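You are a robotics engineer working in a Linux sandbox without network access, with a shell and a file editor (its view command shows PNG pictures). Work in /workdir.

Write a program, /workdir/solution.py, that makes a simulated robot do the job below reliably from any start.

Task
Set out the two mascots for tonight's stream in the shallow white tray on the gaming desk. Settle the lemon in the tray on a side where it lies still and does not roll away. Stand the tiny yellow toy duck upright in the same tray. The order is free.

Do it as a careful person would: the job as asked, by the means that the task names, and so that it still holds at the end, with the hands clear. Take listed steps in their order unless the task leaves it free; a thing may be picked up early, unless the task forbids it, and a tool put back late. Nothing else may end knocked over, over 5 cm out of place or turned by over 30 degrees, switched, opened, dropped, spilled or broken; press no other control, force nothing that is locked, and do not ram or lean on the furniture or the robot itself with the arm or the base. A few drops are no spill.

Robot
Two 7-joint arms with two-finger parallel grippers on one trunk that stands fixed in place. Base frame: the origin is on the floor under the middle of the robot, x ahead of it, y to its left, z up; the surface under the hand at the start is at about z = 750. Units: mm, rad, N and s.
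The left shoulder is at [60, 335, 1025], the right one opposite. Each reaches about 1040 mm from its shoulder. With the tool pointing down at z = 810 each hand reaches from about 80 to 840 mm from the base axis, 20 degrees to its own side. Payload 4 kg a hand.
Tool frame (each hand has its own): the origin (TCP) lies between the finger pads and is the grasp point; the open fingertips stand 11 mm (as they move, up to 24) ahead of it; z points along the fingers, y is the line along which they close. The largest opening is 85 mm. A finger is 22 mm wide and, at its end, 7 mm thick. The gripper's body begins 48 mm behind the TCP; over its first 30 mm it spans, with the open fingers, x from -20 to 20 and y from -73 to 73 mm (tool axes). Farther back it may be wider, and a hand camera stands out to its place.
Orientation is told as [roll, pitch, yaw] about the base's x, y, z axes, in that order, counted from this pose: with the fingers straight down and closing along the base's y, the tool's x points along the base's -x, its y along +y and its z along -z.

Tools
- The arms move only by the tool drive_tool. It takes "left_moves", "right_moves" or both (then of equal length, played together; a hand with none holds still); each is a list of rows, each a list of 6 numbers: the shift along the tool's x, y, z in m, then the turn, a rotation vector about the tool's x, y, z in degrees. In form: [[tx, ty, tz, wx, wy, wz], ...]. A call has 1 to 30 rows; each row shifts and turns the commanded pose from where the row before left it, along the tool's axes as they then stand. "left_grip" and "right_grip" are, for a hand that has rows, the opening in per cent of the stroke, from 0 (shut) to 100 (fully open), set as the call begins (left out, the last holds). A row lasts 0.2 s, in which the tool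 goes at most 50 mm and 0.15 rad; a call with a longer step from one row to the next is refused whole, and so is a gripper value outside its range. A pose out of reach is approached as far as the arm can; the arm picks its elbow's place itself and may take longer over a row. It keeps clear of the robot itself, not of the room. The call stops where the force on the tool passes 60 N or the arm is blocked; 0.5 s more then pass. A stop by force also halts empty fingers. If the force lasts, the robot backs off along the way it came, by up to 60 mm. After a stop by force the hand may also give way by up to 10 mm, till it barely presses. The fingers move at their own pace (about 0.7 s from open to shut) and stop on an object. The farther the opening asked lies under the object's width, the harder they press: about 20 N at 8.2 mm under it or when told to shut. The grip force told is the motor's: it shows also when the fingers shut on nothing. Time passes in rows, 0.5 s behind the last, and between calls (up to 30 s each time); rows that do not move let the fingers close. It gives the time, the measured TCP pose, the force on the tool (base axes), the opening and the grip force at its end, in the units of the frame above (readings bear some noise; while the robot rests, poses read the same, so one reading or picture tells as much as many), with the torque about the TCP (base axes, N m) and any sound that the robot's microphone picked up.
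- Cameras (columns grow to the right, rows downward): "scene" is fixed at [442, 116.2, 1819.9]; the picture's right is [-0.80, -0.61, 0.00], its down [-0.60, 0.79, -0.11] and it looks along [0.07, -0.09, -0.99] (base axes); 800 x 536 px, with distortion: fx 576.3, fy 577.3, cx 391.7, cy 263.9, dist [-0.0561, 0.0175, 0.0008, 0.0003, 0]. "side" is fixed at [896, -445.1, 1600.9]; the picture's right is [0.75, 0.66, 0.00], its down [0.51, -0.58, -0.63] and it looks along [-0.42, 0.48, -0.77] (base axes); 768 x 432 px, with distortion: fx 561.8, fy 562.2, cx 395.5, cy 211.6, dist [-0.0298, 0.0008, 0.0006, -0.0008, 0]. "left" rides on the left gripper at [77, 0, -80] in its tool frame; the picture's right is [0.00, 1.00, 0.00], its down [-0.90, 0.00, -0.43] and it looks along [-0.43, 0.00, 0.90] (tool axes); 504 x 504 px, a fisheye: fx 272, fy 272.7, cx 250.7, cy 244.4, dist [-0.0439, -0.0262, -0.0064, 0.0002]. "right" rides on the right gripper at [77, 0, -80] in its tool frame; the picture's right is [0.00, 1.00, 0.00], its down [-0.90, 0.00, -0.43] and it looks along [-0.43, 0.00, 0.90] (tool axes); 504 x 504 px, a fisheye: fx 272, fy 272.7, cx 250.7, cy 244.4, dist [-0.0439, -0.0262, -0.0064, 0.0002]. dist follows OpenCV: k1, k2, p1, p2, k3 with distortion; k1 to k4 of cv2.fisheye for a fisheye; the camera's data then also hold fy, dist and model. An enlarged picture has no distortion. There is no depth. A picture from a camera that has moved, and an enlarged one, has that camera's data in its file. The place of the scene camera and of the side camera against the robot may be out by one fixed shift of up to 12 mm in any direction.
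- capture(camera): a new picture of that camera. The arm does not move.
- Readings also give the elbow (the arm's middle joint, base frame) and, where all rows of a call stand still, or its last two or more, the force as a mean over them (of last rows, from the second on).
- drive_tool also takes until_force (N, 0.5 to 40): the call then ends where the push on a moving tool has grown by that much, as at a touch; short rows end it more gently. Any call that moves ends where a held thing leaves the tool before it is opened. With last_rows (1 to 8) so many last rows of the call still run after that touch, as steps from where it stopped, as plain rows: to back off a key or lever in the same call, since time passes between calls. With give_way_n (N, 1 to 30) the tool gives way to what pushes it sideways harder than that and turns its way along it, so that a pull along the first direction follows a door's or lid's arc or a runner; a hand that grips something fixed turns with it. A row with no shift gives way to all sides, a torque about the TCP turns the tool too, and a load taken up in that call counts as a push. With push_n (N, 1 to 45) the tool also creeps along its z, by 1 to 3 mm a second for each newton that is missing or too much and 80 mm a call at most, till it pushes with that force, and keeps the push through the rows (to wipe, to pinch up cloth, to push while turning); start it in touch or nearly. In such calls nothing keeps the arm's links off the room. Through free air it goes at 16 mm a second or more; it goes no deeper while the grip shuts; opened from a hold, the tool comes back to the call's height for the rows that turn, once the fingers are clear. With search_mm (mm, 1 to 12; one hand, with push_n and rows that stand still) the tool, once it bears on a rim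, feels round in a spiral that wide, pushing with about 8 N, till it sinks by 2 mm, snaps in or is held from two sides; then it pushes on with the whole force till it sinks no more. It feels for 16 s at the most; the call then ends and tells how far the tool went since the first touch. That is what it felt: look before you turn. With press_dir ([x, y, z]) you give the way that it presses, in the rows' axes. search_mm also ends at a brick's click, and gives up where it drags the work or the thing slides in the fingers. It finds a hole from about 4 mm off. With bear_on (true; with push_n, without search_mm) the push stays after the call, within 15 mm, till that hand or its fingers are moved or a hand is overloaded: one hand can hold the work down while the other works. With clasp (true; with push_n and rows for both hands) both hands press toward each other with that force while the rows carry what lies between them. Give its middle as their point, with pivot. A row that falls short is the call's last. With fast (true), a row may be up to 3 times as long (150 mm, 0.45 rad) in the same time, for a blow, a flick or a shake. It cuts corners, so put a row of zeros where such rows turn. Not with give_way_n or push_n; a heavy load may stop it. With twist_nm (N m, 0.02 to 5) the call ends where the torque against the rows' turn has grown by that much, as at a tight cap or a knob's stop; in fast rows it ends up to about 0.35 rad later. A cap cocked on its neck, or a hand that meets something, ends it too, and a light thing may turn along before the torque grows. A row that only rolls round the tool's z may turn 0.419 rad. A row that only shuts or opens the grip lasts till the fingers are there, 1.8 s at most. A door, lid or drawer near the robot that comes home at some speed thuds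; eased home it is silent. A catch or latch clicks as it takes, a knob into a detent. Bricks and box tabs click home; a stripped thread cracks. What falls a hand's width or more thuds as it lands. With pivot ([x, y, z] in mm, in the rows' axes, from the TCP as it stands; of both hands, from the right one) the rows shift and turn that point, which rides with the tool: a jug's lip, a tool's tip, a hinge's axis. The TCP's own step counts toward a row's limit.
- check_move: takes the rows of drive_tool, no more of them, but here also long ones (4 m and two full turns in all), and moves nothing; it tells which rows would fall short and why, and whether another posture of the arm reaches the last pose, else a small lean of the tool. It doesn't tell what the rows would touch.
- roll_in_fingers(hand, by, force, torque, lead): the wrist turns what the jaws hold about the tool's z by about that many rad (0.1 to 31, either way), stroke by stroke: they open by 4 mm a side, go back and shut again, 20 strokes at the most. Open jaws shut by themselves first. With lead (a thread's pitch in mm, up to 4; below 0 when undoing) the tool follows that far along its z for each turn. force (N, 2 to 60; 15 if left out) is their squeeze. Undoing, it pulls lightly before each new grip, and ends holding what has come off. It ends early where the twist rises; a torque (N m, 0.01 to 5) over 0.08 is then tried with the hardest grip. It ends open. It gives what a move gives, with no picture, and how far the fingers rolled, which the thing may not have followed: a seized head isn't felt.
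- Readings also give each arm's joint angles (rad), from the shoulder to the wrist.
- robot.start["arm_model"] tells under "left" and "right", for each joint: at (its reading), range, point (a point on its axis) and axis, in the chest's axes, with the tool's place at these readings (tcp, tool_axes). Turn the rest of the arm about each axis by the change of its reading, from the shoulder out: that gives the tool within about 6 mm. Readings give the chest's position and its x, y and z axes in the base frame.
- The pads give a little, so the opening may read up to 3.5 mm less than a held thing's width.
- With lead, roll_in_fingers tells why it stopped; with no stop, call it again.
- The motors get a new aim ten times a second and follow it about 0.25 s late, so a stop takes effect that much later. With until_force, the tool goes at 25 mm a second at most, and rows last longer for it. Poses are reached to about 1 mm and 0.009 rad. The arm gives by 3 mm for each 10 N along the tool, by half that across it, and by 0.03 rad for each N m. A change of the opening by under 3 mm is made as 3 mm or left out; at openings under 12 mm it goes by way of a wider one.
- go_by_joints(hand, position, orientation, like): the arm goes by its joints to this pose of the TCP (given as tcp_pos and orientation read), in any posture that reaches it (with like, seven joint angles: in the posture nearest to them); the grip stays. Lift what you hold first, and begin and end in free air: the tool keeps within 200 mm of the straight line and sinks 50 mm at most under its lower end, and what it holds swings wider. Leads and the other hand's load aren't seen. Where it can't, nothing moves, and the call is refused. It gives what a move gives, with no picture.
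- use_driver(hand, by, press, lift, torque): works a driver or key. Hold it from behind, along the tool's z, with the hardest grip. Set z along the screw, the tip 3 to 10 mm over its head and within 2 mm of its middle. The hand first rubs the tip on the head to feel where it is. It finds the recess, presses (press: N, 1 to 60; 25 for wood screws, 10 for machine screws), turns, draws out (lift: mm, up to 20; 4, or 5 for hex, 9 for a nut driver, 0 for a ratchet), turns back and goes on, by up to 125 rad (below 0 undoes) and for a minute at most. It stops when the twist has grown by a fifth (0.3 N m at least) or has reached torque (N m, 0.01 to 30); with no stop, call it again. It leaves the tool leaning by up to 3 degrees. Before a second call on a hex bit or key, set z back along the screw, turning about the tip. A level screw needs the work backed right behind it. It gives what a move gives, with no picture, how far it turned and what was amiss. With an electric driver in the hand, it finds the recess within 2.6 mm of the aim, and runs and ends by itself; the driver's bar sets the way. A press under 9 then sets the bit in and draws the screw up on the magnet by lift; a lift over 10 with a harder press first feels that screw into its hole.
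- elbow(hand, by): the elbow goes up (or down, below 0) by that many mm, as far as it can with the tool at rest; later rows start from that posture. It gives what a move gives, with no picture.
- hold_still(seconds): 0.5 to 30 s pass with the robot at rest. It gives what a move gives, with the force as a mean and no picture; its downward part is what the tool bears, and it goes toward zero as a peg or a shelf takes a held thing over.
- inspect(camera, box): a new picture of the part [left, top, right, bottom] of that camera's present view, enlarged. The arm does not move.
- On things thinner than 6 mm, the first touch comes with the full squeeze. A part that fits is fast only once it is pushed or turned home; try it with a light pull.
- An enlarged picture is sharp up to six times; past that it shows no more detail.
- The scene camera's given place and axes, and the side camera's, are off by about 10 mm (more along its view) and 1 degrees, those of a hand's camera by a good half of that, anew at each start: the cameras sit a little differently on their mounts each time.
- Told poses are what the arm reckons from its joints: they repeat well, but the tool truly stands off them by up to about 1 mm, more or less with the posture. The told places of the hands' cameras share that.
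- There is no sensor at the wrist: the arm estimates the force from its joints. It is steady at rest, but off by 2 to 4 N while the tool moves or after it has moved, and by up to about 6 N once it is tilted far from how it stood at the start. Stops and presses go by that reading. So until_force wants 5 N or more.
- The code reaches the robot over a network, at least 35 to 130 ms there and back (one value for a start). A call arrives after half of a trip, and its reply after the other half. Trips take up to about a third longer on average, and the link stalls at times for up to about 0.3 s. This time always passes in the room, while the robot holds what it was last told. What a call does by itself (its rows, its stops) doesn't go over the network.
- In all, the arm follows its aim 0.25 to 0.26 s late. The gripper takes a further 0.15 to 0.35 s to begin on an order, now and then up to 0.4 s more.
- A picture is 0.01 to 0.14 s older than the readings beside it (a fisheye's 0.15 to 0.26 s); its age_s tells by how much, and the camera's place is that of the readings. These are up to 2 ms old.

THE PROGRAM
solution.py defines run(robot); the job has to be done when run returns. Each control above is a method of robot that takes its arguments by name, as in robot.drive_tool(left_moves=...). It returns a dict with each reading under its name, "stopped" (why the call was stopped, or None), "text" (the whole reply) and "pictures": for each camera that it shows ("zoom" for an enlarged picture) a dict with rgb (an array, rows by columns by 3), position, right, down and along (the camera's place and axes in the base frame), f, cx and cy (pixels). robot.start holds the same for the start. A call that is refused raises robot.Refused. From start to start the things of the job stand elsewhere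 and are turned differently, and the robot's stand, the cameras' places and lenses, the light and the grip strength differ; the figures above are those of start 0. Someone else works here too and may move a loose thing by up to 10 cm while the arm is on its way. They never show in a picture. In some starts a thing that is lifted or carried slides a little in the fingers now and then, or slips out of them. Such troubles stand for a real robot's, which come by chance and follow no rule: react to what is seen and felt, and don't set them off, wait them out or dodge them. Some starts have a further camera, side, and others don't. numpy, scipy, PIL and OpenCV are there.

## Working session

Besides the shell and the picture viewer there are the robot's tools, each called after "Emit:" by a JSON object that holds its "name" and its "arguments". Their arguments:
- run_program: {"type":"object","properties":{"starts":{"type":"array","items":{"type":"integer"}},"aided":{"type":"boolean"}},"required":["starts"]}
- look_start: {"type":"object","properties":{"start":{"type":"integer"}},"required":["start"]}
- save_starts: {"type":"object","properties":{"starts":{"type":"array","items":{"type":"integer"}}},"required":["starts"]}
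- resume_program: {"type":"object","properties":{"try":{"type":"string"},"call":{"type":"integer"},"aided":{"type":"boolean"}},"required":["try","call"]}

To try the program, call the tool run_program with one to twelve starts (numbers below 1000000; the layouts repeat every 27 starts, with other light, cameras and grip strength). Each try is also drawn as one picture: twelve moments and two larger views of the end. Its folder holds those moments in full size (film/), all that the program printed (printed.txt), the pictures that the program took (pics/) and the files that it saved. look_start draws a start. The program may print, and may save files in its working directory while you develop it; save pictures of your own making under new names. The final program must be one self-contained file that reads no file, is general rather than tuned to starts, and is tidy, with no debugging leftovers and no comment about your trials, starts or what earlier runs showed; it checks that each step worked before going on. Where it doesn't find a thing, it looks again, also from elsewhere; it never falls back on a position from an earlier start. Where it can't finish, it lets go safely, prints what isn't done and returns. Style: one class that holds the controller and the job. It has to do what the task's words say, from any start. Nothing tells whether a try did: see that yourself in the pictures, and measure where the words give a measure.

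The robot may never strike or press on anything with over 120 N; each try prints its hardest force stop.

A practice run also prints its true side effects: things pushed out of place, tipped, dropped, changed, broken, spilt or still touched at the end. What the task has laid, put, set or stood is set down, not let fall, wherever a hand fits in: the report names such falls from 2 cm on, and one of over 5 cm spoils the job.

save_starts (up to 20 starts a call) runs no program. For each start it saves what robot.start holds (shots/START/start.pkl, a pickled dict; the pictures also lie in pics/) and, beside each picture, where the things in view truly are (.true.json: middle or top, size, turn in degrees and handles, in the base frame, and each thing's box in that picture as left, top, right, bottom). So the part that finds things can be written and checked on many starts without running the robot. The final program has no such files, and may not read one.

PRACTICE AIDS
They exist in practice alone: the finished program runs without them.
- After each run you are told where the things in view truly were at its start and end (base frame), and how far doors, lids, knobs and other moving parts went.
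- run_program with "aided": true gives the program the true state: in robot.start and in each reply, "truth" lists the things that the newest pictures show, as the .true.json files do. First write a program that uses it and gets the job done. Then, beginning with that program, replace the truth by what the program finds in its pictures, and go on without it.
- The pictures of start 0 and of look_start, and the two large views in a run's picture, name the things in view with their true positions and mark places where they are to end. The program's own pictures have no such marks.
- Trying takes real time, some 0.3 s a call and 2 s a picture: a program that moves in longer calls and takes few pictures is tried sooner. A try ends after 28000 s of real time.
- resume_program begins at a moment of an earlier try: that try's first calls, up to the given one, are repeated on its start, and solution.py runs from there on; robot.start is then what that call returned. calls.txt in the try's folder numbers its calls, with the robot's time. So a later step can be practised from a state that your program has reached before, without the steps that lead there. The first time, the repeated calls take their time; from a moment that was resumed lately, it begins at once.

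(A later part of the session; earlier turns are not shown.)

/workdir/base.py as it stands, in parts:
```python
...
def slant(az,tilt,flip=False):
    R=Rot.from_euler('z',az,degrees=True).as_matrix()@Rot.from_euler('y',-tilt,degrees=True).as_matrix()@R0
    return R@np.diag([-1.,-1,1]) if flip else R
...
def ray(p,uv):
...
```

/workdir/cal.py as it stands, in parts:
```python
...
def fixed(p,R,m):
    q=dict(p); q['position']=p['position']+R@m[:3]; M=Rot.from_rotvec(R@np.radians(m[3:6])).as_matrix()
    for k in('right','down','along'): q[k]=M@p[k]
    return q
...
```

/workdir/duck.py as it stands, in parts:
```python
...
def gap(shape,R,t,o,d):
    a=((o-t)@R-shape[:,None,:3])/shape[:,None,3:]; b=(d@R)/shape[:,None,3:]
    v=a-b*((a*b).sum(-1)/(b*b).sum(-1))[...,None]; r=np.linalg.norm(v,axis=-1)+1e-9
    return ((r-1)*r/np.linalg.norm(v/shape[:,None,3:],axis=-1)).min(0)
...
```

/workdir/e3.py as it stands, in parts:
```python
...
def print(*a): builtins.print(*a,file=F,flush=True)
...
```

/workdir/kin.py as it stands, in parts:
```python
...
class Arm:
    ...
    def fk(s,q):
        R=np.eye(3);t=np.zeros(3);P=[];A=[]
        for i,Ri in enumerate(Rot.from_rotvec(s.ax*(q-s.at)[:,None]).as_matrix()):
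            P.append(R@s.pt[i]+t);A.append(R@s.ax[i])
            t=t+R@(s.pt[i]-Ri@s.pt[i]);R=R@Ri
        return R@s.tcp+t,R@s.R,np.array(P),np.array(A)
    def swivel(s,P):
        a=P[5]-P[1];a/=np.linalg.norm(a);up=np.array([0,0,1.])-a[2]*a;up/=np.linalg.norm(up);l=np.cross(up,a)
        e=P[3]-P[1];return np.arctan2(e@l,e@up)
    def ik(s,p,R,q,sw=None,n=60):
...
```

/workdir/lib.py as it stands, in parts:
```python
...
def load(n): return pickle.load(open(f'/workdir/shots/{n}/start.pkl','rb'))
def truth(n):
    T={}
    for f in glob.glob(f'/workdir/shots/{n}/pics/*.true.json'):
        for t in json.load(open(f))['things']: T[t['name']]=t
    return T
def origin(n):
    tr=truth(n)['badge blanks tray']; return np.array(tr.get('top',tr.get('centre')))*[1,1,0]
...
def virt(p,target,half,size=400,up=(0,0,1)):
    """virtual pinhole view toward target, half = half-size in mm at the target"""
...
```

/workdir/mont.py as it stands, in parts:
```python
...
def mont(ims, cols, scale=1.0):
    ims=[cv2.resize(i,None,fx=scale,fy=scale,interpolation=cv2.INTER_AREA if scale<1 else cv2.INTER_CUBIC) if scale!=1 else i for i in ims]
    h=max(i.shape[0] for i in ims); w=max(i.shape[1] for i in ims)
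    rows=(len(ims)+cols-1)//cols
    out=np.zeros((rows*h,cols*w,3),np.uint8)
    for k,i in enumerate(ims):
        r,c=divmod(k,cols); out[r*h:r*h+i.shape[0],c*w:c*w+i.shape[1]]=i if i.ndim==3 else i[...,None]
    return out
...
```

View /workdir/start0/pics/000_scene.png

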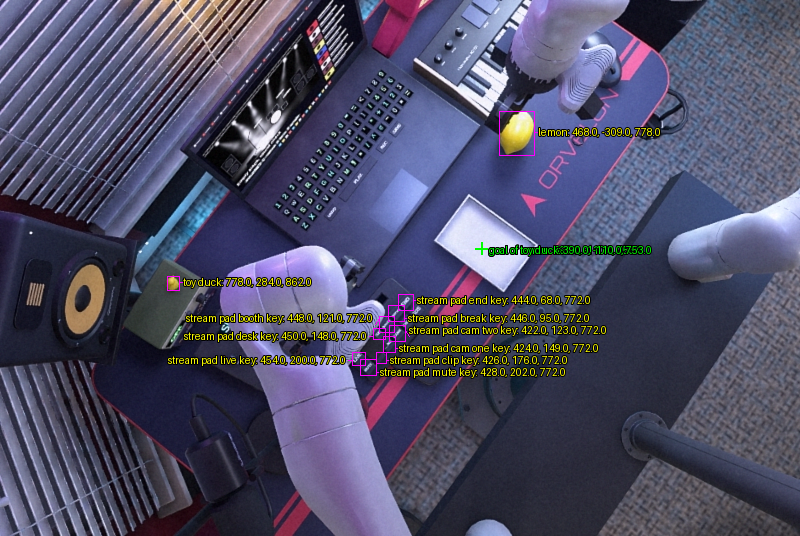

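View /workdir/start0/pics/000_side.png

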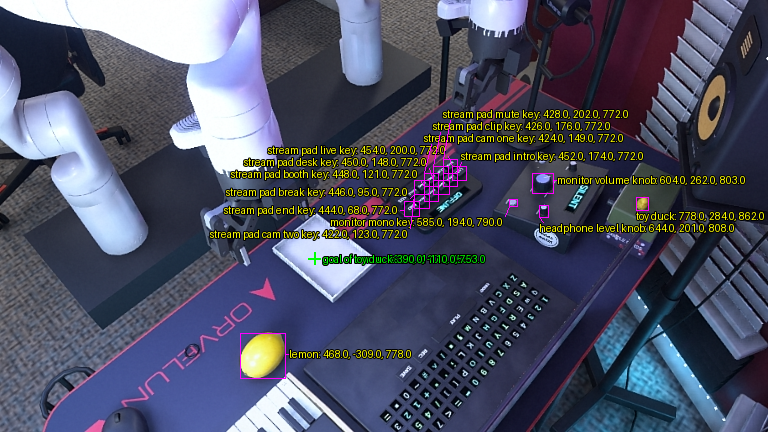

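```bash
cd /workdir; ls runs runs/006_start7 runs/006_start7/film; cat mont.py; cat runs/006_start7/log.txt | cut -c1-260; python -c "
from lib import *
for n in range(0,27):
    s=load(n);O=origin(n);T=truth(n)
    print(n,O[:2],np.round(s['left_tcp_pos']),np.round(s['right_tcp_pos']),[(c,np.round(p['position']-O).tolist()) for c,p in s['pictures'].items() if c in('scene','side')],np.round(s['chest position']))
"
```

```text
runs:
003_start3
004_start0
005_start0
006_start1
006_start2
006_start4
006_start5
006_start6
006_start7
006_start8
006_start9

runs/006_start7:
calls.txt
film
film.png
log.pkl
log.txt
pics
printed.txt
solution.py

runs/006_start7/film:
00_0s.png
01_8s.png
02_19s.png
03_24s.png
04_31s.png
05_43s.png
06_48s.png
07_60s.png
08_65s.png
09_73s.png
10_80s.png
11_80s.png
import sys, cv2, numpy as np
def mont(ims, cols, scale=1.0):
    ims=[cv2.resize(i,None,fx=scale,fy=scale,interpolation=cv2.INTER_AREA if scale<1 else cv2.INTER_CUBIC) if scale!=1 else i for i in ims]
    h=max(i.shape[0] for i in ims); w=max(i.shape[1] for i in ims)
    rows=(len(ims)+cols-1)//cols
    out=np.zeros((rows*h,cols*w,3),np.uint8)
    for k,i in enumerate(ims):
        r,c=divmod(k,cols); out[r*h:r*h+i.shape[0],c*w:c*w+i.shape[1]]=i if i.ndim==3 else i[...,None]
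    return out
if __name__=='__main__':
    out=sys.argv[1]; cols=int(sys.argv[2]); sc=float(sys.argv[3])
    ims=[]
    for f in sys.argv[4:]:
        i=cv2.imread(f); cv2.putText(i,'/'.join(f.split('/')[-3:]),(3,14),0,0.5,(0,255,0),1); ims.append(i)
    cv2.imwrite(out,mont(ims,cols,sc))
right -> [340.  -62.3 835. ] err [-0.8 -0.4  0.1] 0.21 q [0.274, 0.606, -0.691, 1.988, 0.557, 0.745, 0.269] elb [289.0, -273.0, 1373.0] F [0.2, 0.4, -0.2] w 59.1 0.1 []
  rel cal 4.2 [-216.9  -60.9   56.9] [279.0, -280.0, 778.0] 25.0 0 59.1 0.0 True
zoom right [150, 197, 357, 403] (504, 504, 3) 528.2 243.7 107.8
right -> [ 292.3 -110.   835. ] err [0.1 0.6 0.8] 0.29 q [-0.014, 0.693, -1.126, 2.19, 0.895, 0.84, 1.443] elb [324.0, -342.9, 1351.9] F [0.7, -1.9, 1.4] w 34.3 0.1 []
  rel cal 8.6 [  13.8 -170.6   57.9] [279.0, -280.0, 778.0] 25.0 0 34.3 0.2 True
zoom right [145, 199, 351, 405] (504, 504, 3) 528.2 259.6 102.3
right -> [ 143.2 -110.   847.3] err [-0.3 -1.   0.7] 0.33 q [1.339, 0.468, -0.712, 2.498, 1.059, 0.918, 0.169] elb [108.9, -150.9, 1401.9] F [1.3, -2.2, -0.2] w 34.3 0.1 []
  rel cal 11.9 [ -82.5 -169.4  128.3] [279.0, -280.0, 778.0] 25.0 0 34.3 0.0 True
zoom right [148, 199, 353, 404] (504, 504, 3) 533.1 252.3 103.6
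right -> [ 400. -390.  950.] err [-241.9  262.9  -96.2] 50.53 q [1.04, 0.497, -0.997, 2.534, 1.093, 0.998, 0.131] elb [165.8, -164.9, 1397.0] F [-0.1, -2.5, 0.1] w 85.3 0.0 []
left -> [400. -30. 950.] err [1.1 1.4 0.2] 0.14 q [0.63, 0.464, -0.365, 1.63, 0.346, 0.972, 2.185] elb [214.0, 225.0, 1402.1] F [-1.7, 0.0, 0.9] w 85.3 0.1 []
left -> [ 292.3 -110.   835. ] err [-1.2 -0.3 -0.2] 0.27 q [0.88, 0.707, -0.328, 1.611, 0.274, 0.871, 1.826] elb [237.9, 124.0, 1346.0] F [0.5, -0.1, 0.5] w 34.3 0.1 []
  rel cal 20.0 [  12.9 -170.    57.1] [279.0, -280.0, 778.0] 25.0 0 34.3 0.0 True
zoom left [150, 199, 355, 404] (504, 504, 3) 532.8 246.7 103.2
left -> [316.1 -68.7 835. ] err [ 0.3 -1.4  0. ] 0.28 q [0.614, 0.731, -0.613, 1.691, 0.515, 0.887, 2.754] elb [291.0, 174.8, 1339.9] F [-0.2, 0.1, -0.8] w 42.4 0.0 []
  rel cal 24.4 [-163.6 -136.5   57.3] [279.0, -280.0, 778.0] 25.0 0 42.4 0.1 True
zoom left [149, 193, 357, 401] (504, 504, 3) 527.9 245.3 115.6
STOP stopped in row 7 (right hand): the arm was blocked (hand on the other arm); the commanded pose is now the measured one  turn about the tool's z of: [2.269, -6.283]
chest position: [0.3, -0.1, 1024.9]
chest axes: [[1.0, 0.0003, -0.0003], [-0.0003, 1.0, 0.0002], [0.0003, -0.0002, 1.0]]
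stops so far: 1
stopped in row 7 (right hand): the arm was blocked (hand on the other arm); the commanded pose is now the measured one
left -> [107.   -1.3 846.4] err [43.7 -5.4 -5.1] 9.0 q [2.138, 0.449, 0.586, 2.365, 0.681, 0.291, 1.299] elb [-34.0, 170.0, 1402.1] F [1.8, -1.3, 0.4] w 42.4 0.1 []
  rel cal 28.2 [-177.5 -192.7  161.2] [279.0, -280.0, 778.0] 25.0 0 42.4 0.1 True
zoom left [67, 117, 361, 410] (504, 504, 3) 303.6 339.8 202.4
left -> [400. -30. 950.] err [ 0.   0.2 -0.7] 0.14 q [1.011, 0.436, 0.188, 1.644, 0.031, 0.932, 2.456] elb [159.9, 182.1, 1406.0] F [-1.8, -0.8, 0.8] w 42.4 0.1 []
left -> [490. 140. 980.] err [-0.5  0.4  0.9] 0.19 q [0.661, 0.333, 0.267, 1.696, -0.021, 0.962, 2.738] elb [173.0, 249.0, 1422.2] F [0.0, -0.5, 0.4] w 42.4 0.1 []
right -> [ 279. -280.  888.] err [-182.7  165.7  -52. ] 30.03 q [1.025, 0.661, -1.253, 2.532, 1.145, 1.065, -0.021] elb [199.8, -118.0, 1361.0] F [-1.0, -1.3, -0.3] w 85.3 0.1 []
  rel over 33.7 [-145.3 -177.1  108.3] [279.0, -280.0, 778.0] 25.0 0 85.3 0.1 True
right -> [ 279. -280.  838.] err [-180.7  164.9   -1. ] 29.69 q [0.965, 0.881, -1.494, 2.529, 1.155, 1.333, -0.145] elb [252.1, -72.1, 1297.0] F [-0.7, -0.9, 0.6] w 75.3 0.0 []
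  rel over2 35.1 [-142.2 -176.7  109.1] [279.0, -280.0, 778.0] 25.0 0 75.3 0.0 True
right -> [ 279. -280.  838.] err [-179.   163.4   -0.9] 29.69 q [0.958, 0.881, -1.497, 2.536, 1.157, 1.332, -0.143] elb [253.0, -74.0, 1296.9] F [-1.0, -1.0, 0.4] w 75.3 0.0 []
right -> [ 279. -280.  783.] err [-177.7  162.8   54.8] 29.49 q [0.948, 0.883, -1.501, 2.531, 1.15, 1.335, -0.126] elb [257.0, -76.2, 1297.1] F [-1.0, -1.1, 0.1] w 75.3 0.0 []
grip 0 0.0 26.3 [-0.8, -1.2, -0.5] None
  rel gripped 38.4 [-138.4 -175.1  109. ] [279.0, -280.0, 778.0] 25.0 0 0.0 26.3 True
right -> [ 279. -280.  813.] err [-176.   163.2   24.9] 28.93 q [0.923, 0.871, -1.496, 2.527, 1.148, 1.318, -0.087] elb [261.1, -83.0, 1301.0] F [-1.4, -2.0, -0.3] w 0.0 26.8 []
  rel lifted 39.2 [-136.6 -174.8  109.4] [279.0, -280.0, 778.0] 25.0 0 0.0 26.8 True
right -> [ 375. -110.  813.] err [ 0.4 -0.9  0.1] 0.33 q [-0.171, 1.08, -1.372, 2.004, 1.175, 1.208, -0.136] elb [421.0, -403.0, 1229.2] F [-0.4, -1.1, -0.2] w 0.0 27.2 []
  rel carried 42.7 [-168.9  -96.5   35.9] [279.0, -280.0, 778.0] 25.0 0 0.0 27.2 True
right -> [ 375. -110.  795.] err [-0.4  0.4  0.4] 0.16 q [-0.157, 1.108, -1.342, 2.025, 1.23, 1.182, -0.175] elb [428.2, -399.1, 1217.9] F [-0.3, -0.8, 0.2] w 0.0 26.5 []
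right -> [ 375. -110.  780.] err [-0.3  0.7 -0.5] 0.16 q [-0.145, 1.131, -1.309, 2.033, 1.267, 1.157, -0.195] elb [432.9, -394.1, 1209.1] F [-0.1, -0.2, 0.5] w 0.0 26.6 []
  rel down 46.5 [-170.7  -95.7    1. ] [279.0, -280.0, 778.0] 25.0 0 0.0 26.6 True
grip 88 74.8 0.0 [0.0, -0.1, 0.6] None
  rel open 48.3 [-170.7  -95.7    1. ] [279.0, -280.0, 778.0] 25.0 0 74.8 0.0 True
right -> [ 375. -110.  900.] err [ 0.   0.3 -0.3] 0.21 q [-0.229, 0.953, -1.534, 1.911, 0.991, 1.344, -0.033] elb [388.2, -418.1, 1273.9] F [0.0, -0.4, -0.6] w 74.8 0.1 []
  rel up 49.8 [-170.7  -96.2  121. ] [279.0, -280.0, 778.0] 25.0 0 74.8 0.1 True
right -> [ 400. -390.  950.] err [-0.1 -0.2  1.2] 0.44 q [-0.979, 1.201, -1.998, 1.936, 1.059, 1.81, 1.26] elb [265.9, -662.0, 1181.9] F [0.3, -0.2, 0.3] w 74.8 0.0 []
left -> [560. 190. 980.] err [-0.2  0.   1. ] 0.22 q [1.045, 0.415, 0.653, 1.829, 0.405, 0.653, 1.888] elb [153.2, 183.2, 1408.0] F [-0.5, 1.7, 1.9] w 42.4 0.1 []
  rel far 53.9 [-103.4   15.   216.7] [737.0, 301.0, 862.0] -61.0 0 42.4 0.1 True
left -> [695.4 278.9 934.3] err [ 0.9  0.4 -0.5] 0.21 q [0.548, 0.635, 0.443, 1.588, 0.286, 0.513, 2.189] elb [278.1, 203.9, 1362.1] F [-0.6, 0.9, 0.5] w 42.4 0.2 []
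  rel near 55.5 [ 6.4 37.9 83.3] [716.0, 333.0, 862.0] -63.0 0 42.4 0.2 True
zoom left [270, 196, 344, 271] (504, 504, 3) 1721.3 -122.6 325.5
left -> [689.1 325.3 905.7] err [-0.9  0.6  0.5] 0.18 q [0.468, 0.644, 0.443, 1.691, 0.284, 0.368, 2.241] elb [290.1, 220.9, 1360.2] F [-1.0, 0.4, 1.4] w 42.4 0.0 []
  rel near2 56.7 [ 2.9 -0.9 52. ] [713.0, 338.0, 862.0] -63.0 0 42.4 0.0 True
zoom left [204, 217, 293, 306] (504, 504, 3) 1492.6 264.5 154.1
left -> [689.1 325.3 905.7] err [ 0.1  0.4 -0.2] 0.25 q [0.468, 0.646, 0.443, 1.686, 0.284, 0.37, 2.239] elb [291.0, 219.8, 1359.1] F [-0.4, 0.6, 1.7] w 42.4 0.0 []
left -> [706.8 334.7 877. ] err [ 0.5 -0.9 -0.4] 0.64 q [0.403, 0.717, 0.398, 1.639, 0.276, 0.344, 2.251] elb [319.1, 226.0, 1340.1] F [-0.6, 0.0, 0.8] w 42.4 0.1 []
  rel at 59.5 [ 2.5  1.  16. ] [713.0, 338.0, 862.0] -63.0 0 42.4 0.1 True
grip 0 18.1 32.5 [-0.5, 0.1, 0.8] None
  rel gripped 61.5 [ 2.7  0.1 15.7] [713.0, 337.0, 862.0] -63.0 0 18.1 32.5 True
zoom left [196, 245, 308, 357] (504, 504, 3) 1122.5 245.7 -2.5
left -> [691.8 326.7 892. ] err [-0.8  0.5  0.2] 0.45 q [0.461, 0.67, 0.442, 1.698, 0.297, 0.332, 2.218] elb [299.2, 218.1, 1353.0] F [-0.3, 0.6, -1.3] w 18.1 32.4 []
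  rel lifted 62.6 [ 2.8 -0.3 15.4] [697.0, 330.0, 878.0] -63.0 1 18.1 32.4 True
left -> [590. 170. 892.] err [0.  1.1 0.2] 0.1 q [1.018, 0.653, 0.67, 1.827, 0.288, 0.445, 1.888] elb [202.0, 113.0, 1357.1] F [-2.1, 2.4, -0.1] w 18.1 33.0 []
  rel carry1 64.8 [ 2.7 -0.3 15.5] [596.0, 174.0, 878.0] -63.0 1 18.1 33.0 True
STOP stopped in row 17 (left hand): the held thing left the tool; the commanded pose is now the measured one 6.2, -661.1, 1183.0]
left joints allow a turn about the tool's z of: [2.094, 0.0]
chest position: [0.1, 0.1, 1024.9]
chest axes: [[1.0, 0.0, 0.0], [0.0, 1.0, 0.0], [0.0, 0.0, 1.0]]
stops so far: 1
stopped in row 17 (left hand): the held thing left the tool; the commanded pose is now the measured one
left -> [ 300. -110.  850.] err [-1.1 -0.9  1.6] 0.19 q [1.827, 0.632, 0.665, 2.096, 0.654, 0.155, 1.604] elb [2.2, 85.0, 1362.0] F [-0.7, 2.0, 0.8] w 0.0 25.0 []
  rel carry2 69.5 [ 59.8 -28.7  68.8] [278.0, -133.0, 761.0] 84.0 114 0.0 25.0 True
zoom left [155, 110, 244, 199] (504, 504, 3) 1225.2 520.2 709.7
left -> [ 295. -110.  790.] err [-0.3  0.   0.1] 0.16 q [1.349, 0.716, -0.028, 2.112, 1.721, 0.503, 0.567] elb [126.0, 62.0, 1343.1] F [0.1, 0.2, 1.2] w 0.0 25.1 []
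  rel low 72.9 [ 19.1 -39.6  23.4] [276.0, -145.0, 760.0] -156.0 96 0.0 25.1 True
STOP stopped in row 16 (left hand): the force on the tool changed by as much as was asked; the commanded pose now lies on the row's line, as far along as the tool got 
left -> [ 295. -110.  775.] err [-0.1  0.   3.8] 0.19 q [1.34, 0.745, -0.037, 2.112, 1.777, 0.511, 0.51] elb [130.0, 54.2, 1333.9] F [-1.2, -1.7, 0.5] w 0.0 22.4 []
  rel down 77.2 [ 12.8 -39.7  14.1] [276.0, -145.0, 760.0] -156.0 96 0.0 22.4 True
grip 45 38.1 0.0 [-1.0, -0.9, 0.2] None
  rel open 78.6 [ 13.3 -41.   13.7] [276.0, -146.0, 760.0] -161.0 96 38.1 0.0 True
left -> [264.8 -95.6 847.9] err [-0.7 -0.6  0.1] 0.43 q [1.391, 0.548, -0.077, 2.15, 1.442, 0.557, 0.82] elb [104.1, 116.0, 1383.9] F [-1.4, 1.0, -0.6] w 38.1 0.1 []
  rel up 79.7 [ 24.6 -40.2  90.3] [276.0, -146.0, 760.0] -161.0 96 38.1 0.1 True
zoom left [154, 166, 228, 241] (504, 504, 3) 1659.9 642.4 522.2
  T end 79.7 [('lemon', [279.0, -280.0, 778.0], 25.0, 0), ('badge', [340.0, -110.0, 753.0], -90.0, None), ('toy d', [276.0, -146.0, 760.0], -161.0, 96), ('badge', [340.0, -110.0, 756.0], -90.0, 0)]
0 [ 390. -110.] [ 522.  150. 1025.] [ 485. -244. 1043.] [('scene', [52.0, 226.0, 1820.0]), ('side', [506.0, -335.0, 1601.0])] [  -0.   -0. 1025.]
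1 [ 390. -110.] [ 446.  111. 1061.] [ 488. -239. 1039.] [('scene', [-173.0, 126.0, 1826.0]), ('side', [613.0, 61.0, 1685.0])] [  -0.   -0. 1025.]
2 [ 340. -160.] [ 450.   93. 1095.] [ 416. -350. 1082.] [('scene', [23.0, 230.0, 1842.0]), ('side', [531.0, -264.0, 1675.0])] [   0.    0. 1025.]
3 [ 340. -110.] [ 416.  196. 1098.] [ 505. -202. 1042.] [('scene', [-6.0, 430.0, 1768.0]), ('side', [595.0, -261.0, 1511.0])] [  -0.    0. 1025.]
4 [ 390. -210.] [ 450.   93. 1069.] [ 456. -296. 1042.] [('scene', [-153.0, 434.0, 1770.0]), ('side', [617.0, -143.0, 1577.0])] [  -0.   -0. 1025.]
5 [ 340. -110.] [ 496.  222. 1012.] [ 422. -182. 1079.] [('scene', [426.0, 170.0, 1760.0]), ('side', [282.0, -421.0, 1615.0])] [   0.    0. 1025.]
6 [ 340. -160.] [ 519.  162. 1034.] [ 453. -301. 1032.] [('scene', [53.0, 354.0, 1816.0]), ('side', [546.0, -220.0, 1618.0])] [  -0.    0. 1025.]
7 [ 340. -110.] [ 525.  140. 1000.] [ 473. -267. 1020.] [('scene', [-23.0, -179.0, 1802.0]), ('side', [629.0, 228.0, 1636.0])] [   0.    0. 1025.]
8 [ 290. -160.] [ 451.   87. 1033.] [ 455. -297. 1053.] [('scene', [305.0, 286.0, 1780.0]), ('side', [204.0, -484.0, 1573.0])] [  -0.    0. 1025.]
9 [ 340. -210.] [ 543.   13. 1063.] [ 439. -409. 1098.] [('scene', [374.0, 86.0, 1762.0]), ('side', [-326.0, -507.0, 1396.0])] [   0.   -0. 1025.]
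10 [ 340. -110.] [ 440.  134. 1044.] [ 486. -243. 1069.] [('scene', [-213.0, 391.0, 1779.0]), ('side', [389.0, 556.0, 1677.0])] [  -0.   -0. 1025.]
11 [ 390. -110.] [ 522.  149. 1031.] [ 422. -183. 1073.] [('scene', [-89.0, 374.0, 1809.0]), ('side', [247.0, -662.0, 1395.0])] [  -0.    0. 1025.]
12 [ 390. -160.] [515. 174. 999.] [ 477. -261. 1076.] [('scene', [380.0, 262.0, 1760.0]), ('side', [517.0, -539.0, 1891.0])] [   0.   -0. 1025.]
13 [ 340. -160.] [ 538.   74. 1046.] [ 475. -264. 1037.] [('scene', [134.0, 307.0, 1801.0]), ('side', [607.0, -521.0, 1829.0])] [   0.   -0. 1025.]
14 [ 340. -160.] [ 436.  146. 1073.] [ 464. -281. 1100.] [('scene', [261.0, 302.0, 1790.0]), ('side', [303.0, -545.0, 1486.0])] [  -0.   -0. 1025.]
15 [ 390. -160.] [ 534.  102. 1018.] [ 478. -257. 1036.] [('scene', [361.0, 331.0, 1750.0]), ('side', [-71.0, -652.0, 1362.0])] [  -0.   -0. 1025.]
16 [ 390. -210.] [ 375.   29. 1049.] [ 431. -332. 1098.] [('scene', [-237.0, 266.0, 1741.0]), ('side', [309.0, 663.0, 1601.0])] [  -0.    0. 1025.]
17 [ 390. -110.] [ 525.  142. 1023.] [ 490. -235. 1057.] [('scene', [226.0, 99.0, 1831.0]), ('side', [155.0, -554.0, 1563.0])] [  -0.   -0. 1025.]
18 [ 340. -210.] [ 537.   80. 1002.] [ 474. -362. 1023.] [('scene', [62.0, 334.0, 1806.0]), ('side', [634.0, -333.0, 1463.0])] [  -0.    0. 1025.]
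19 [ 340. -160.] [ 439.  136. 1054.] [ 517. -326. 1011.] [('scene', [2.0, -82.0, 1823.0]), ('side', [456.0, -831.0, 1651.0])] [   0.   -0. 1025.]
20 [ 340. -160.] [528. 130. 997.] [ 467. -278. 1073.] [('scene', [-73.0, -10.0, 1807.0]), ('side', [616.0, -13.0, 1629.0])] [  -0.    0. 1025.]
21 [ 340. -160.] [ 446.  109. 1090.] [ 484. -247. 1005.] [('scene', [180.0, 220.0, 1786.0]), ('side', [626.0, -197.0, 1511.0])] [   0.    0. 1025.]
22 [ 340. -160.] [ 454.   76. 1087.] [ 471. -414. 1074.] [('scene', [269.0, 295.0, 1786.0]), ('side', [-237.0, -492.0, 1574.0])] [   0.    0. 1025.]
23 [ 340. -110.] [ 479.  257. 1069.] [ 404. -219. 1099.] [('scene', [94.0, 84.0, 1844.0]), ('side', [-362.0, 663.0, 1586.0])] [   0.   -0. 1025.]
24 [ 390. -210.] [ 375.   20. 1025.] [ 442. -445. 1042.] [('scene', [308.0, -70.0, 1789.0]), ('side', [-80.0, -801.0, 1814.0])] [  -0.    0. 1025.]
25 [ 340. -110.] [508. 192. 997.] [ 492. -232. 1025.] [('scene', [-17.0, 111.0, 1820.0]), ('side', [284.0, -521.0, 1548.0])] [  -0.    0. 1025.]
26 [ 390. -210.] [ 376.   16. 1046.] [ 471. -414. 1053.] [('scene', [351.0, 154.0, 1770.0]), ('side', [-277.0, -601.0, 1887.0])] [   0.    0. 1025.]
```

```bash
cd /workdir; cat > t0.py <<'E'
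from lib import *
from mont import mont
ims=[]
for n in (1,2,4,5,6,7,8,9):
    L=pickle.load(open(f'runs/006_start{n}/log.pkl','rb'))
    for tag in('near2','gripped','carry2','end'):
        l=[l for l in L if l['tag']==tag and l['pic'].get('model')!='fisheye']
        ims.append(cv2.resize(l[0]['pic']['rgb'][...,::-1],(200,200),interpolation=cv2.INTER_AREA) if l else np.zeros((200,200,3),np.uint8))
cv2.imwrite('v/a.png',mont(ims,8))
E
python t0.py; cat runs/006_start8/log.txt | cut -c1-200 | tail -32 | head -14; cat shots/0/pics/000_scene.true.json | python -c "
import json,sys
for t in json.load(sys.stdin)['things']: print(t['name'],end='; ')"
```

```text
left -> [657.1 248.3 905.7] err [-0.3 -1.4 -0.4] 0.3 q [0.67, 0.634, 0.471, 1.721, 0.405, 0.44, 1.981] elb [261.2, 179.1, 1362.1] F [0.6, 3.4, -2.0] w 42.3 0.1 []
  rel near2 60.6 [ 2.1  0.9 51.5] [681.0, 261.0, 862.0] 172.0 0 42.3 0.1 True
zoom left [206, 216, 296, 307] (504, 504, 3) 1472.4 250.3 155.4
left -> [657.1 248.3 905.7] err [-0.3  0.7  0.6] 0.38 q [0.661, 0.627, 0.469, 1.73, 0.405, 0.428, 1.983] elb [260.1, 181.9, 1364.0] F [2.2, 2.8, -1.3] w 42.3 0.1 []
left -> [674.8 257.7 877. ] err [ 0.2 -0.1 -0.8] 0.37 q [0.602, 0.7, 0.44, 1.696, 0.398, 0.382, 1.991] elb [289.0, 180.0, 1344.9] F [0.8, 2.2, 0.8] w 42.3 0.1 []
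  rel at 63.8 [ 2.4  0.2 15.6] [681.0, 261.0, 862.0] 172.0 0 42.3 0.1 True
grip 0 17.1 23.7 [1.5, 1.3, -0.2] None
  rel gripped 65.8 [ 1.1  1.4 17.1] [682.0, 263.0, 862.0] 152.0 2 17.1 23.7 True
zoom left [198, 246, 309, 357] (504, 504, 3) 1130.2 238.4 -6.6
left -> [659.8 249.7 892. ] err [-0.   0.2  0.1] 0.14 q [0.668, 0.661, 0.489, 1.73, 0.377, 0.4, 1.997] elb [268.0, 173.2, 1354.9] F [1.7, 1.6, -0.2] w 17.1 24.1 []
  rel lifted 67.2 [ 1.1  2.  17.7] [667.0, 256.0, 877.0] 152.0 2 17.1 24.1 True
left -> [540. 120. 892.] err [-1.2  0.4 -0.2] 0.18 q [1.169, 0.63, 0.642, 1.861, 0.396, 0.527, 1.656] elb [164.0, 100.9, 1362.0] F [0.2, 1.2, -0.3] w 17.1 23.9 []
  rel carry1 69.6 [-0.1  1.1 17. ] [547.0, 126.0, 878.0] 152.0 2 17.1 23.9 True
left -> [ 250. -160.  850.] err [-1.2  0.9  1.8] 0.35 q [1.756, 0.63, 0.368, 1.962, 0.895, 0.394, 1.288] elb [20.0, 83.0, 1362.9] F [1.2, 3.9, -1.3] w 14.8 1.7 []
lemon; badge blanks tray; toy duck; monitor mono key; headphone level knob; monitor volume knob; stream pad desk key; stream pad intro key; stream pad booth key; stream pad live key; stream pad break key; stream pad cam one key; stream pad clip key; stream pad cam two key; stream pad mute key; stream pad end key; 
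```

View /workdir/v/a.png

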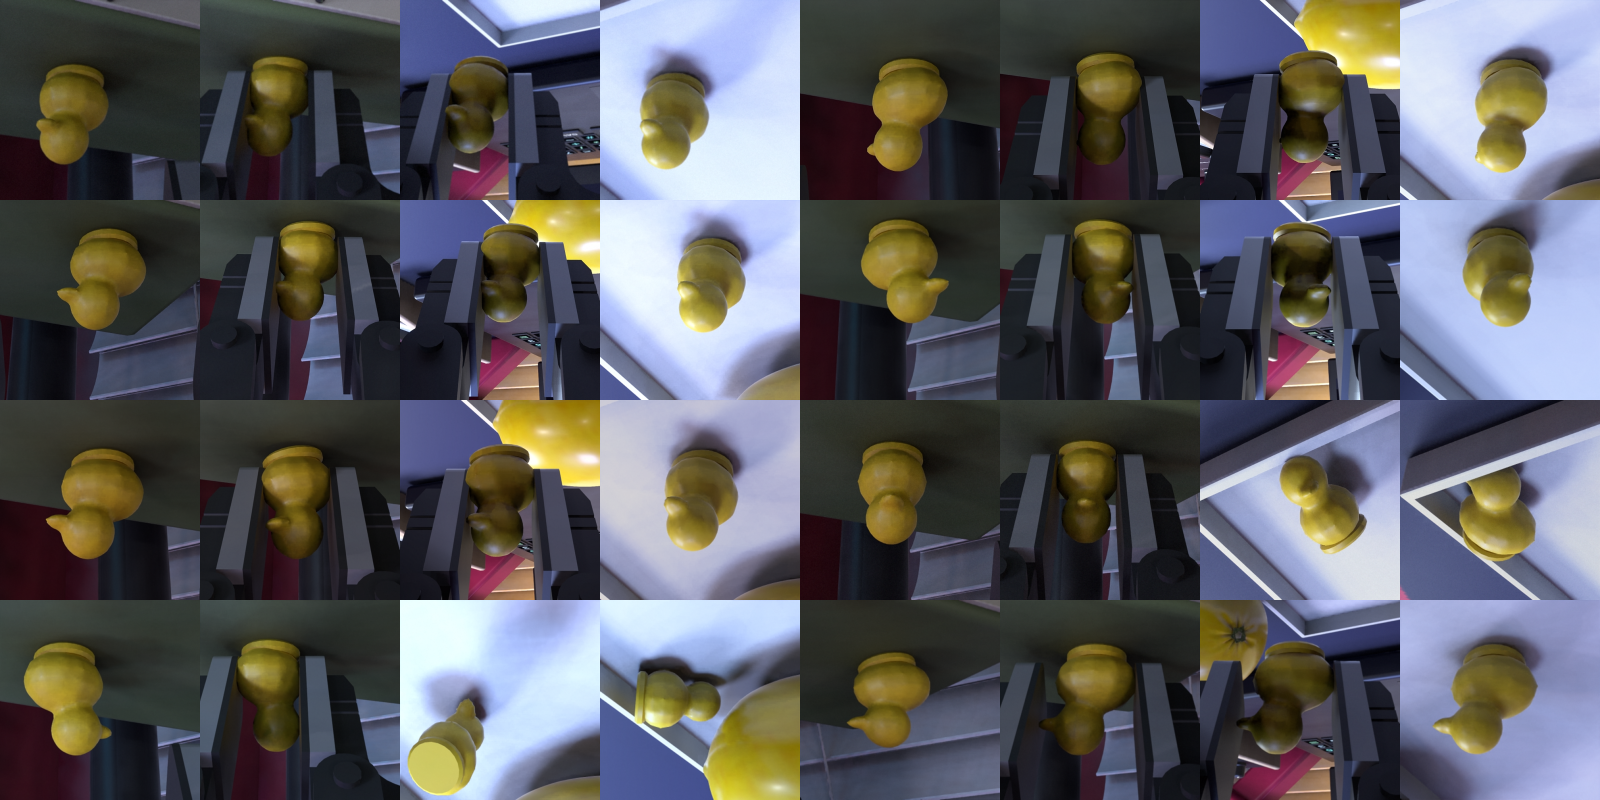

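```bash
cd /workdir; cat > t1.py <<'E'
from cal import *
from mont import mont
from duck import gap
M=pickle.load(open('mounts.pkl','rb')); D=[];ims=[]
def yel(rgb):
    f=cv2.GaussianBlur(rgb.astype(np.float32),(0,0),1.0); return (np.minimum(f[...,0],f[...,1])-f[...,2])/(np.maximum(f[...,0],f[...,1])+15)
for n in(1,2,4,5,6,8):
    for l in pickle.load(open(f'runs/006_start{n}/log.pkl','rb')):
        if l['tag'] in('over','over2','gripped','up') and l['cam']=='right':
            p=fixed(l['pic'],l['pose']['right'][1],M[n,'right']); t=l['T']['lemon']
            q=virt(p,t['centre'],70,240); ims.append(q['rgb'][...,::-1].copy())
            if l['tag']!='gripped':
                c=max(cv2.findContours((yel(q['rgb'])>.2).astype(np.uint8),0,1)[0],key=cv2.contourArea)[:,0].astype(float)
                D.append((n,l,q,ray(q,c[::4]),len(ims)-1))
def SH(g): return np.array([[g[3],0,0,*g[:3]],[g[4],0,0,g[5],g[6],g[6]]])
x=np.r_[38,29,28,0,0,42,10,np.zeros(4*len(D))]
def pose(l,e):
    t=l['T']['lemon']; return Rot.from_euler('z',t['yaw']+e[3],degrees=True).as_matrix(),np.array(t['centre'])+e[:3]
def res(x):
    r=[]
    for i,(n,l,q,d,k) in enumerate(D):
        e=x[7+4*i:11+4*i]; r+=[gap(SH(x),*pose(l,e),q['position'],d),e[:3]*.7,e[3:]*.1]
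    return np.concatenate(r)
s=least_squares(res,x,loss='soft_l1',f_scale=.3); x=s.x; print(SH(x),np.median(abs(s.fun)),np.percentile(abs(s.fun),90))
for i,(n,l,p,d,k) in enumerate(D):
    e=x[7+4*i:11+4*i]; print(n,l['tag'],e,l['T']['lemon']['tilt'])
    G=np.stack(np.meshgrid(np.arange(240),np.arange(240)),-1)
    m=(gap(SH(x),*pose(l,e),p['position'],ray(p,G.reshape(-1,2)))<0).reshape(G.shape[:2]).astype(np.uint8)
    cv2.drawContours(ims[k],cv2.findContours(m,0,1)[0],-1,(0,0,255),1)
cv2.imwrite('v/a.png',mont(ims[:16],8,0.8))
E
python t1.py
```

```text
[[11.6   0.    0.   28.82 26.38 21.88]
 [ 0.17  0.    0.   41.43  4.35  4.35]] 1.8508186703297222 9.642288430635789
1 over [-3.45 -4.43 -1.74  0.1 ] 0
1 over2 [-2.1  -1.09 -2.93  0.1 ] 0
1 up [-2.57 -0.02 -0.68 -0.08] 0
2 over [-1.7   0.3   2.59  1.55] 0
2 over2 [-0.08  2.16  1.17  8.29] 0
2 up [-0.7  -0.56 -0.12  0.19] 0
4 over [-1.9   0.34  0.11 -1.64] 0
4 over2 [-0.86  2.07  0.1   4.16] 0
4 up [ 0.34  1.01  1.53 -0.68] 11
5 over [-1.21  0.33 -3.44 -0.76] 0
5 over2 [ 1.16  4.77 -1.14  0.14] 0
5 up [ 1.44  4.99 -0.33  0.5 ] 0
6 over [ 0.83 -0.87  7.34 -0.13] 0
6 over2 [1.6  0.33 8.82 1.04] 0
6 up [ 0.44 -1.98 -0.04 -0.31] 0
8 over [-0.88  3.42 -0.76 -0.62] 0
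8 over2 [-1.36  0.55 -0.92  2.02] 0
8 up [ 0.52 -1.77  0.35 -0.27] 0
```

View /workdir/v/a.png

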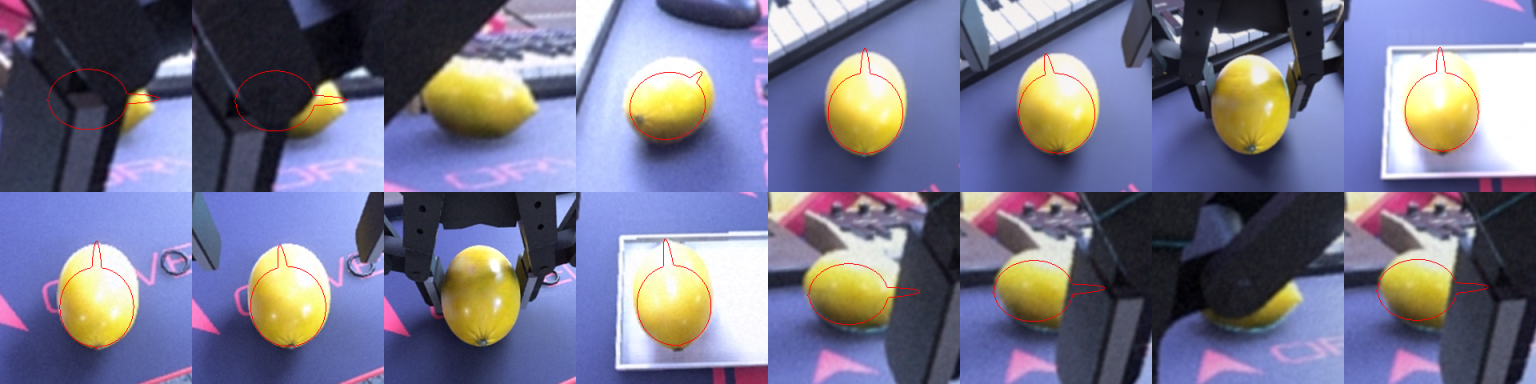

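```bash
cd /workdir; cat > t2.py <<'E'
from lib import *
from kin import Arm
from base import slant
np.set_printoptions(precision=2,suppress=True,linewidth=200)
s=load(0)
for h in('left','right'):
    print(s['arm_model'][h]['at'],np.degrees(Arm(s,h).swivel(Arm(s,h).fk(np.array(s['arm_model'][h]['at']))[2])))
print(s['arm_model']['left'].keys(), s['arm_model'].keys())
A={h:Arm(s,h) for h in('left','right')}
def t(h,p,R,sws,tag):
    for sw in sws:
        q,ok=A[h].ik(np.array(p,float),R,A[h].at,np.radians(sw),200); q=(q+np.pi)%(2*np.pi)-np.pi
        P=A[h].fk(q)[2]; print(tag,sw,ok,q,'elb',P[3].round(),'wr',P[5].round())
for O in([290,-110,0],[390,-210,0]):
    O=np.array(O)
    t('right',O+[0,0,900],slant(0,0),(0,-20,-35),'tray0')
    t('right',O+[25,0,785],slant(-180,0),(0,-20,-35),'tray180')
    for a in(0,-90,-180):
      t('right',O+[-75,-124,785],slant(a,0),(-20,),f'lemon{a}')
      t('right',O+[85,-290,785],slant(a,0),(-20,),f'lemon{a}')
    t('left',O+[-47,0,835],slant(0,0),(0,20),'cal')
    t('left',O+[-47,0,781],slant(-40,35),(5,20,30),'place')
    t('left',O+[0,0,775],slant(-45,55,True),(20,30,40),'right up')
E
python t2.py
```

```text
[0.02827, 0.53355, -0.58748, 1.30271, 0.29025, 1.38981, 2.53893] 19.838929278014664
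[-0.48276, 0.52168, -1.10706, 1.47236, 0.46775, 1.43379, 2.50717] -33.566970234345625
dict_keys(['at', 'range', 'point', 'axis', 'slides', 'tcp', 'tool_axes']) dict_keys(['left', 'right'])
tray0 0 True [ 0.78  0.24  0.03  2.13 -0.01  0.78  2.39] elb [ 133. -265. 1434.] wr [ 290. -110. 1210.]
tray0 -20 True [ 0.04  0.38 -0.92  2.11  0.41  0.84  1.94] elb [ 212. -332. 1417.] wr [ 290. -110. 1210.]
tray0 -35 True [-0.14  0.56 -1.26  2.1   0.66  0.96  1.65] elb [ 273. -370. 1386.] wr [ 290. -110. 1209.]
tray180 0 True [ 0.73  0.54  0.03  2.21 -0.03  0.39 -0.67] elb [ 226. -190. 1385.] wr [ 315. -110. 1095.]
tray180 -20 True [ 0.29  0.63 -0.58  2.19  0.72  0.51 -1.43] elb [ 297. -267. 1366.] wr [ 315. -110. 1094.]
tray180 -35 True [ 0.08  0.77 -0.92  2.19  1.02  0.71 -1.72] elb [ 350. -316. 1330.] wr [ 315. -110. 1094.]
lemon0 -20 True [ 0.07  0.52 -0.66  2.67  1.43  0.31  1.06] elb [ 266. -323. 1392.] wr [ 215. -234. 1095.]
lemon0 -20 True [-0.66  0.62 -0.59  2.24  0.76  0.49  2.6 ] elb [ 247. -482. 1370.] wr [ 375. -400. 1095.]
lemon-90 -20 True [ 0.07  0.52 -0.66  2.67  1.43  0.31 -0.51] elb [ 266. -323. 1392.] wr [ 215. -234. 1095.]
lemon-90 -20 True [-0.66  0.62 -0.59  2.24  0.76  0.49  1.03] elb [ 247. -482. 1370.] wr [ 375. -400. 1095.]
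lemon-180 -20 True [ 0.07  0.52 -0.66  2.67  1.43  0.31 -2.08] elb [ 266. -323. 1392.] wr [ 215. -234. 1095.]
lemon-180 -20 True [-0.66  0.62 -0.59  2.24  0.76  0.49 -0.54] elb [ 247. -482. 1370.] wr [ 375. -400. 1094.]
cal 0 True [ 1.19  0.64  0.02  1.7  -0.02  0.8   1.98] elb [ 159.  100. 1363.] wr [ 243. -110. 1145.]
cal 20 True [ 0.85  0.71 -0.52  1.69  0.44  0.86  1.59] elb [ 244.  131. 1347.] wr [ 243. -110. 1145.]
place 5 True [ 1.35  0.72 -0.11  2.25  2.14  0.55  0.33] elb [ 127.   62. 1343.] wr [ 107.    4. 1035.]
place 20 True [ 1.08  0.78 -0.48  2.24  2.02  0.78  0.53] elb [ 205.   73. 1325.] wr [ 107.    4. 1035.]
place 30 True [ 0.93  0.86 -0.7   2.24  1.99  0.93  0.63] elb [ 254.   80. 1302.] wr [ 107.    4. 1035.]
right up 20 True [ 1.1   1.05 -0.36  2.42  2.55  1.37 -3.02] elb [ 230.    9. 1237.] wr [111.  69. 953.]
right up 30 True [ 0.97  1.11 -0.54  2.42 -0.61 -1.47  0.26] elb [ 278.   24. 1215.] wr [111.  69. 952.]
right up 40 True [ 0.85  1.19 -0.7   2.41 -0.62 -1.58  0.4 ] elb [ 321.   41. 1184.] wr [111.  69. 952.]
tray0 0 True [ 0.36  0.3   0.02  2.04 -0.01  0.81  2.81] elb [ 178. -291. 1427.] wr [ 390. -210. 1210.]
tray0 -20 True [-0.27  0.42 -0.82  2.01  0.4   0.87  2.37] elb [ 221. -383. 1410.] wr [ 390. -210. 1210.]
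tray0 -35 True [-0.47  0.59 -1.17  2.01  0.66  0.99  2.1 ] elb [ 260. -441. 1378.] wr [ 390. -210. 1210.]
tray180 0 True [ 0.34  0.59  0.02  2.09 -0.03  0.47 -0.29] elb [ 281. -258. 1375.] wr [ 415. -210. 1095.]
tray180 -20 True [-0.07  0.67 -0.55  2.07  0.64  0.57 -0.94] elb [ 317. -354. 1357.] wr [ 415. -210. 1095.]
tray180 -35 True [-0.27  0.8  -0.88  2.06  0.95  0.75 -1.23] elb [ 346. -417. 1321.] wr [ 415. -210. 1095.]
lemon0 -20 True [-0.5   0.56 -0.64  2.45  0.98  0.39  2.14] elb [ 251. -442. 1383.] wr [ 315. -334. 1095.]
lemon0 -20 True [-0.72  0.76 -0.5   1.82  0.53  0.7   3.06] elb [ 272. -523. 1333.] wr [ 475. -500. 1095.]
lemon-90 -20 True [-0.5   0.56 -0.64  2.45  0.98  0.39  0.57] elb [ 251. -442. 1383.] wr [ 315. -334. 1095.]
lemon-90 -20 True [-0.72  0.76 -0.5   1.82  0.53  0.7   1.49] elb [ 272. -523. 1333.] wr [ 475. -500. 1095.]
lemon-180 -20 True [-0.5   0.56 -0.64  2.45  0.98  0.39 -1.  ] elb [ 251. -442. 1383.] wr [ 315. -334. 1095.]
lemon-180 -20 True [-0.72  0.76 -0.5   1.82  0.53  0.7  -0.08] elb [ 272. -523. 1333.] wr [ 475. -500. 1095.]
cal 0 True [ 1.1   0.9   0.02  1.14 -0.02  1.1   2.07] elb [ 215.   39. 1287.] wr [ 343. -210. 1144.]
cal 20 True [ 0.9   0.94 -0.41  1.13  0.36  1.14  1.83] elb [ 275.   68. 1275.] wr [ 343. -210. 1145.]
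place 5 True [ 1.17  0.82 -0.1   1.85  1.77  0.37  0.94] elb [ 185.   49. 1313.] wr [ 207.  -96. 1035.]
place 20 True [ 0.95  0.88 -0.44  1.84  1.79  0.6   1.05] elb [ 253.   72. 1296.] wr [ 207.  -96. 1035.]
place 30 True [ 0.82  0.94 -0.65  1.83  1.83  0.75  1.1 ] elb [ 295.   86. 1275.] wr [ 207.  -96. 1035.]
right up 20 True [ 0.9   1.02 -0.38  2.02 -0.54 -0.98  0.42] elb [ 287.   53. 1246.] wr [211. -31. 952.]
right up 30 True [ 0.78  1.09 -0.57  2.02 -0.57 -1.07  0.59] elb [ 329.   75. 1224.] wr [211. -31. 952.]
right up 40 True [ 0.67  1.16 -0.74  2.01 -0.58 -1.16  0.74] elb [ 366.   96. 1195.] wr [211. -30. 953.]
```

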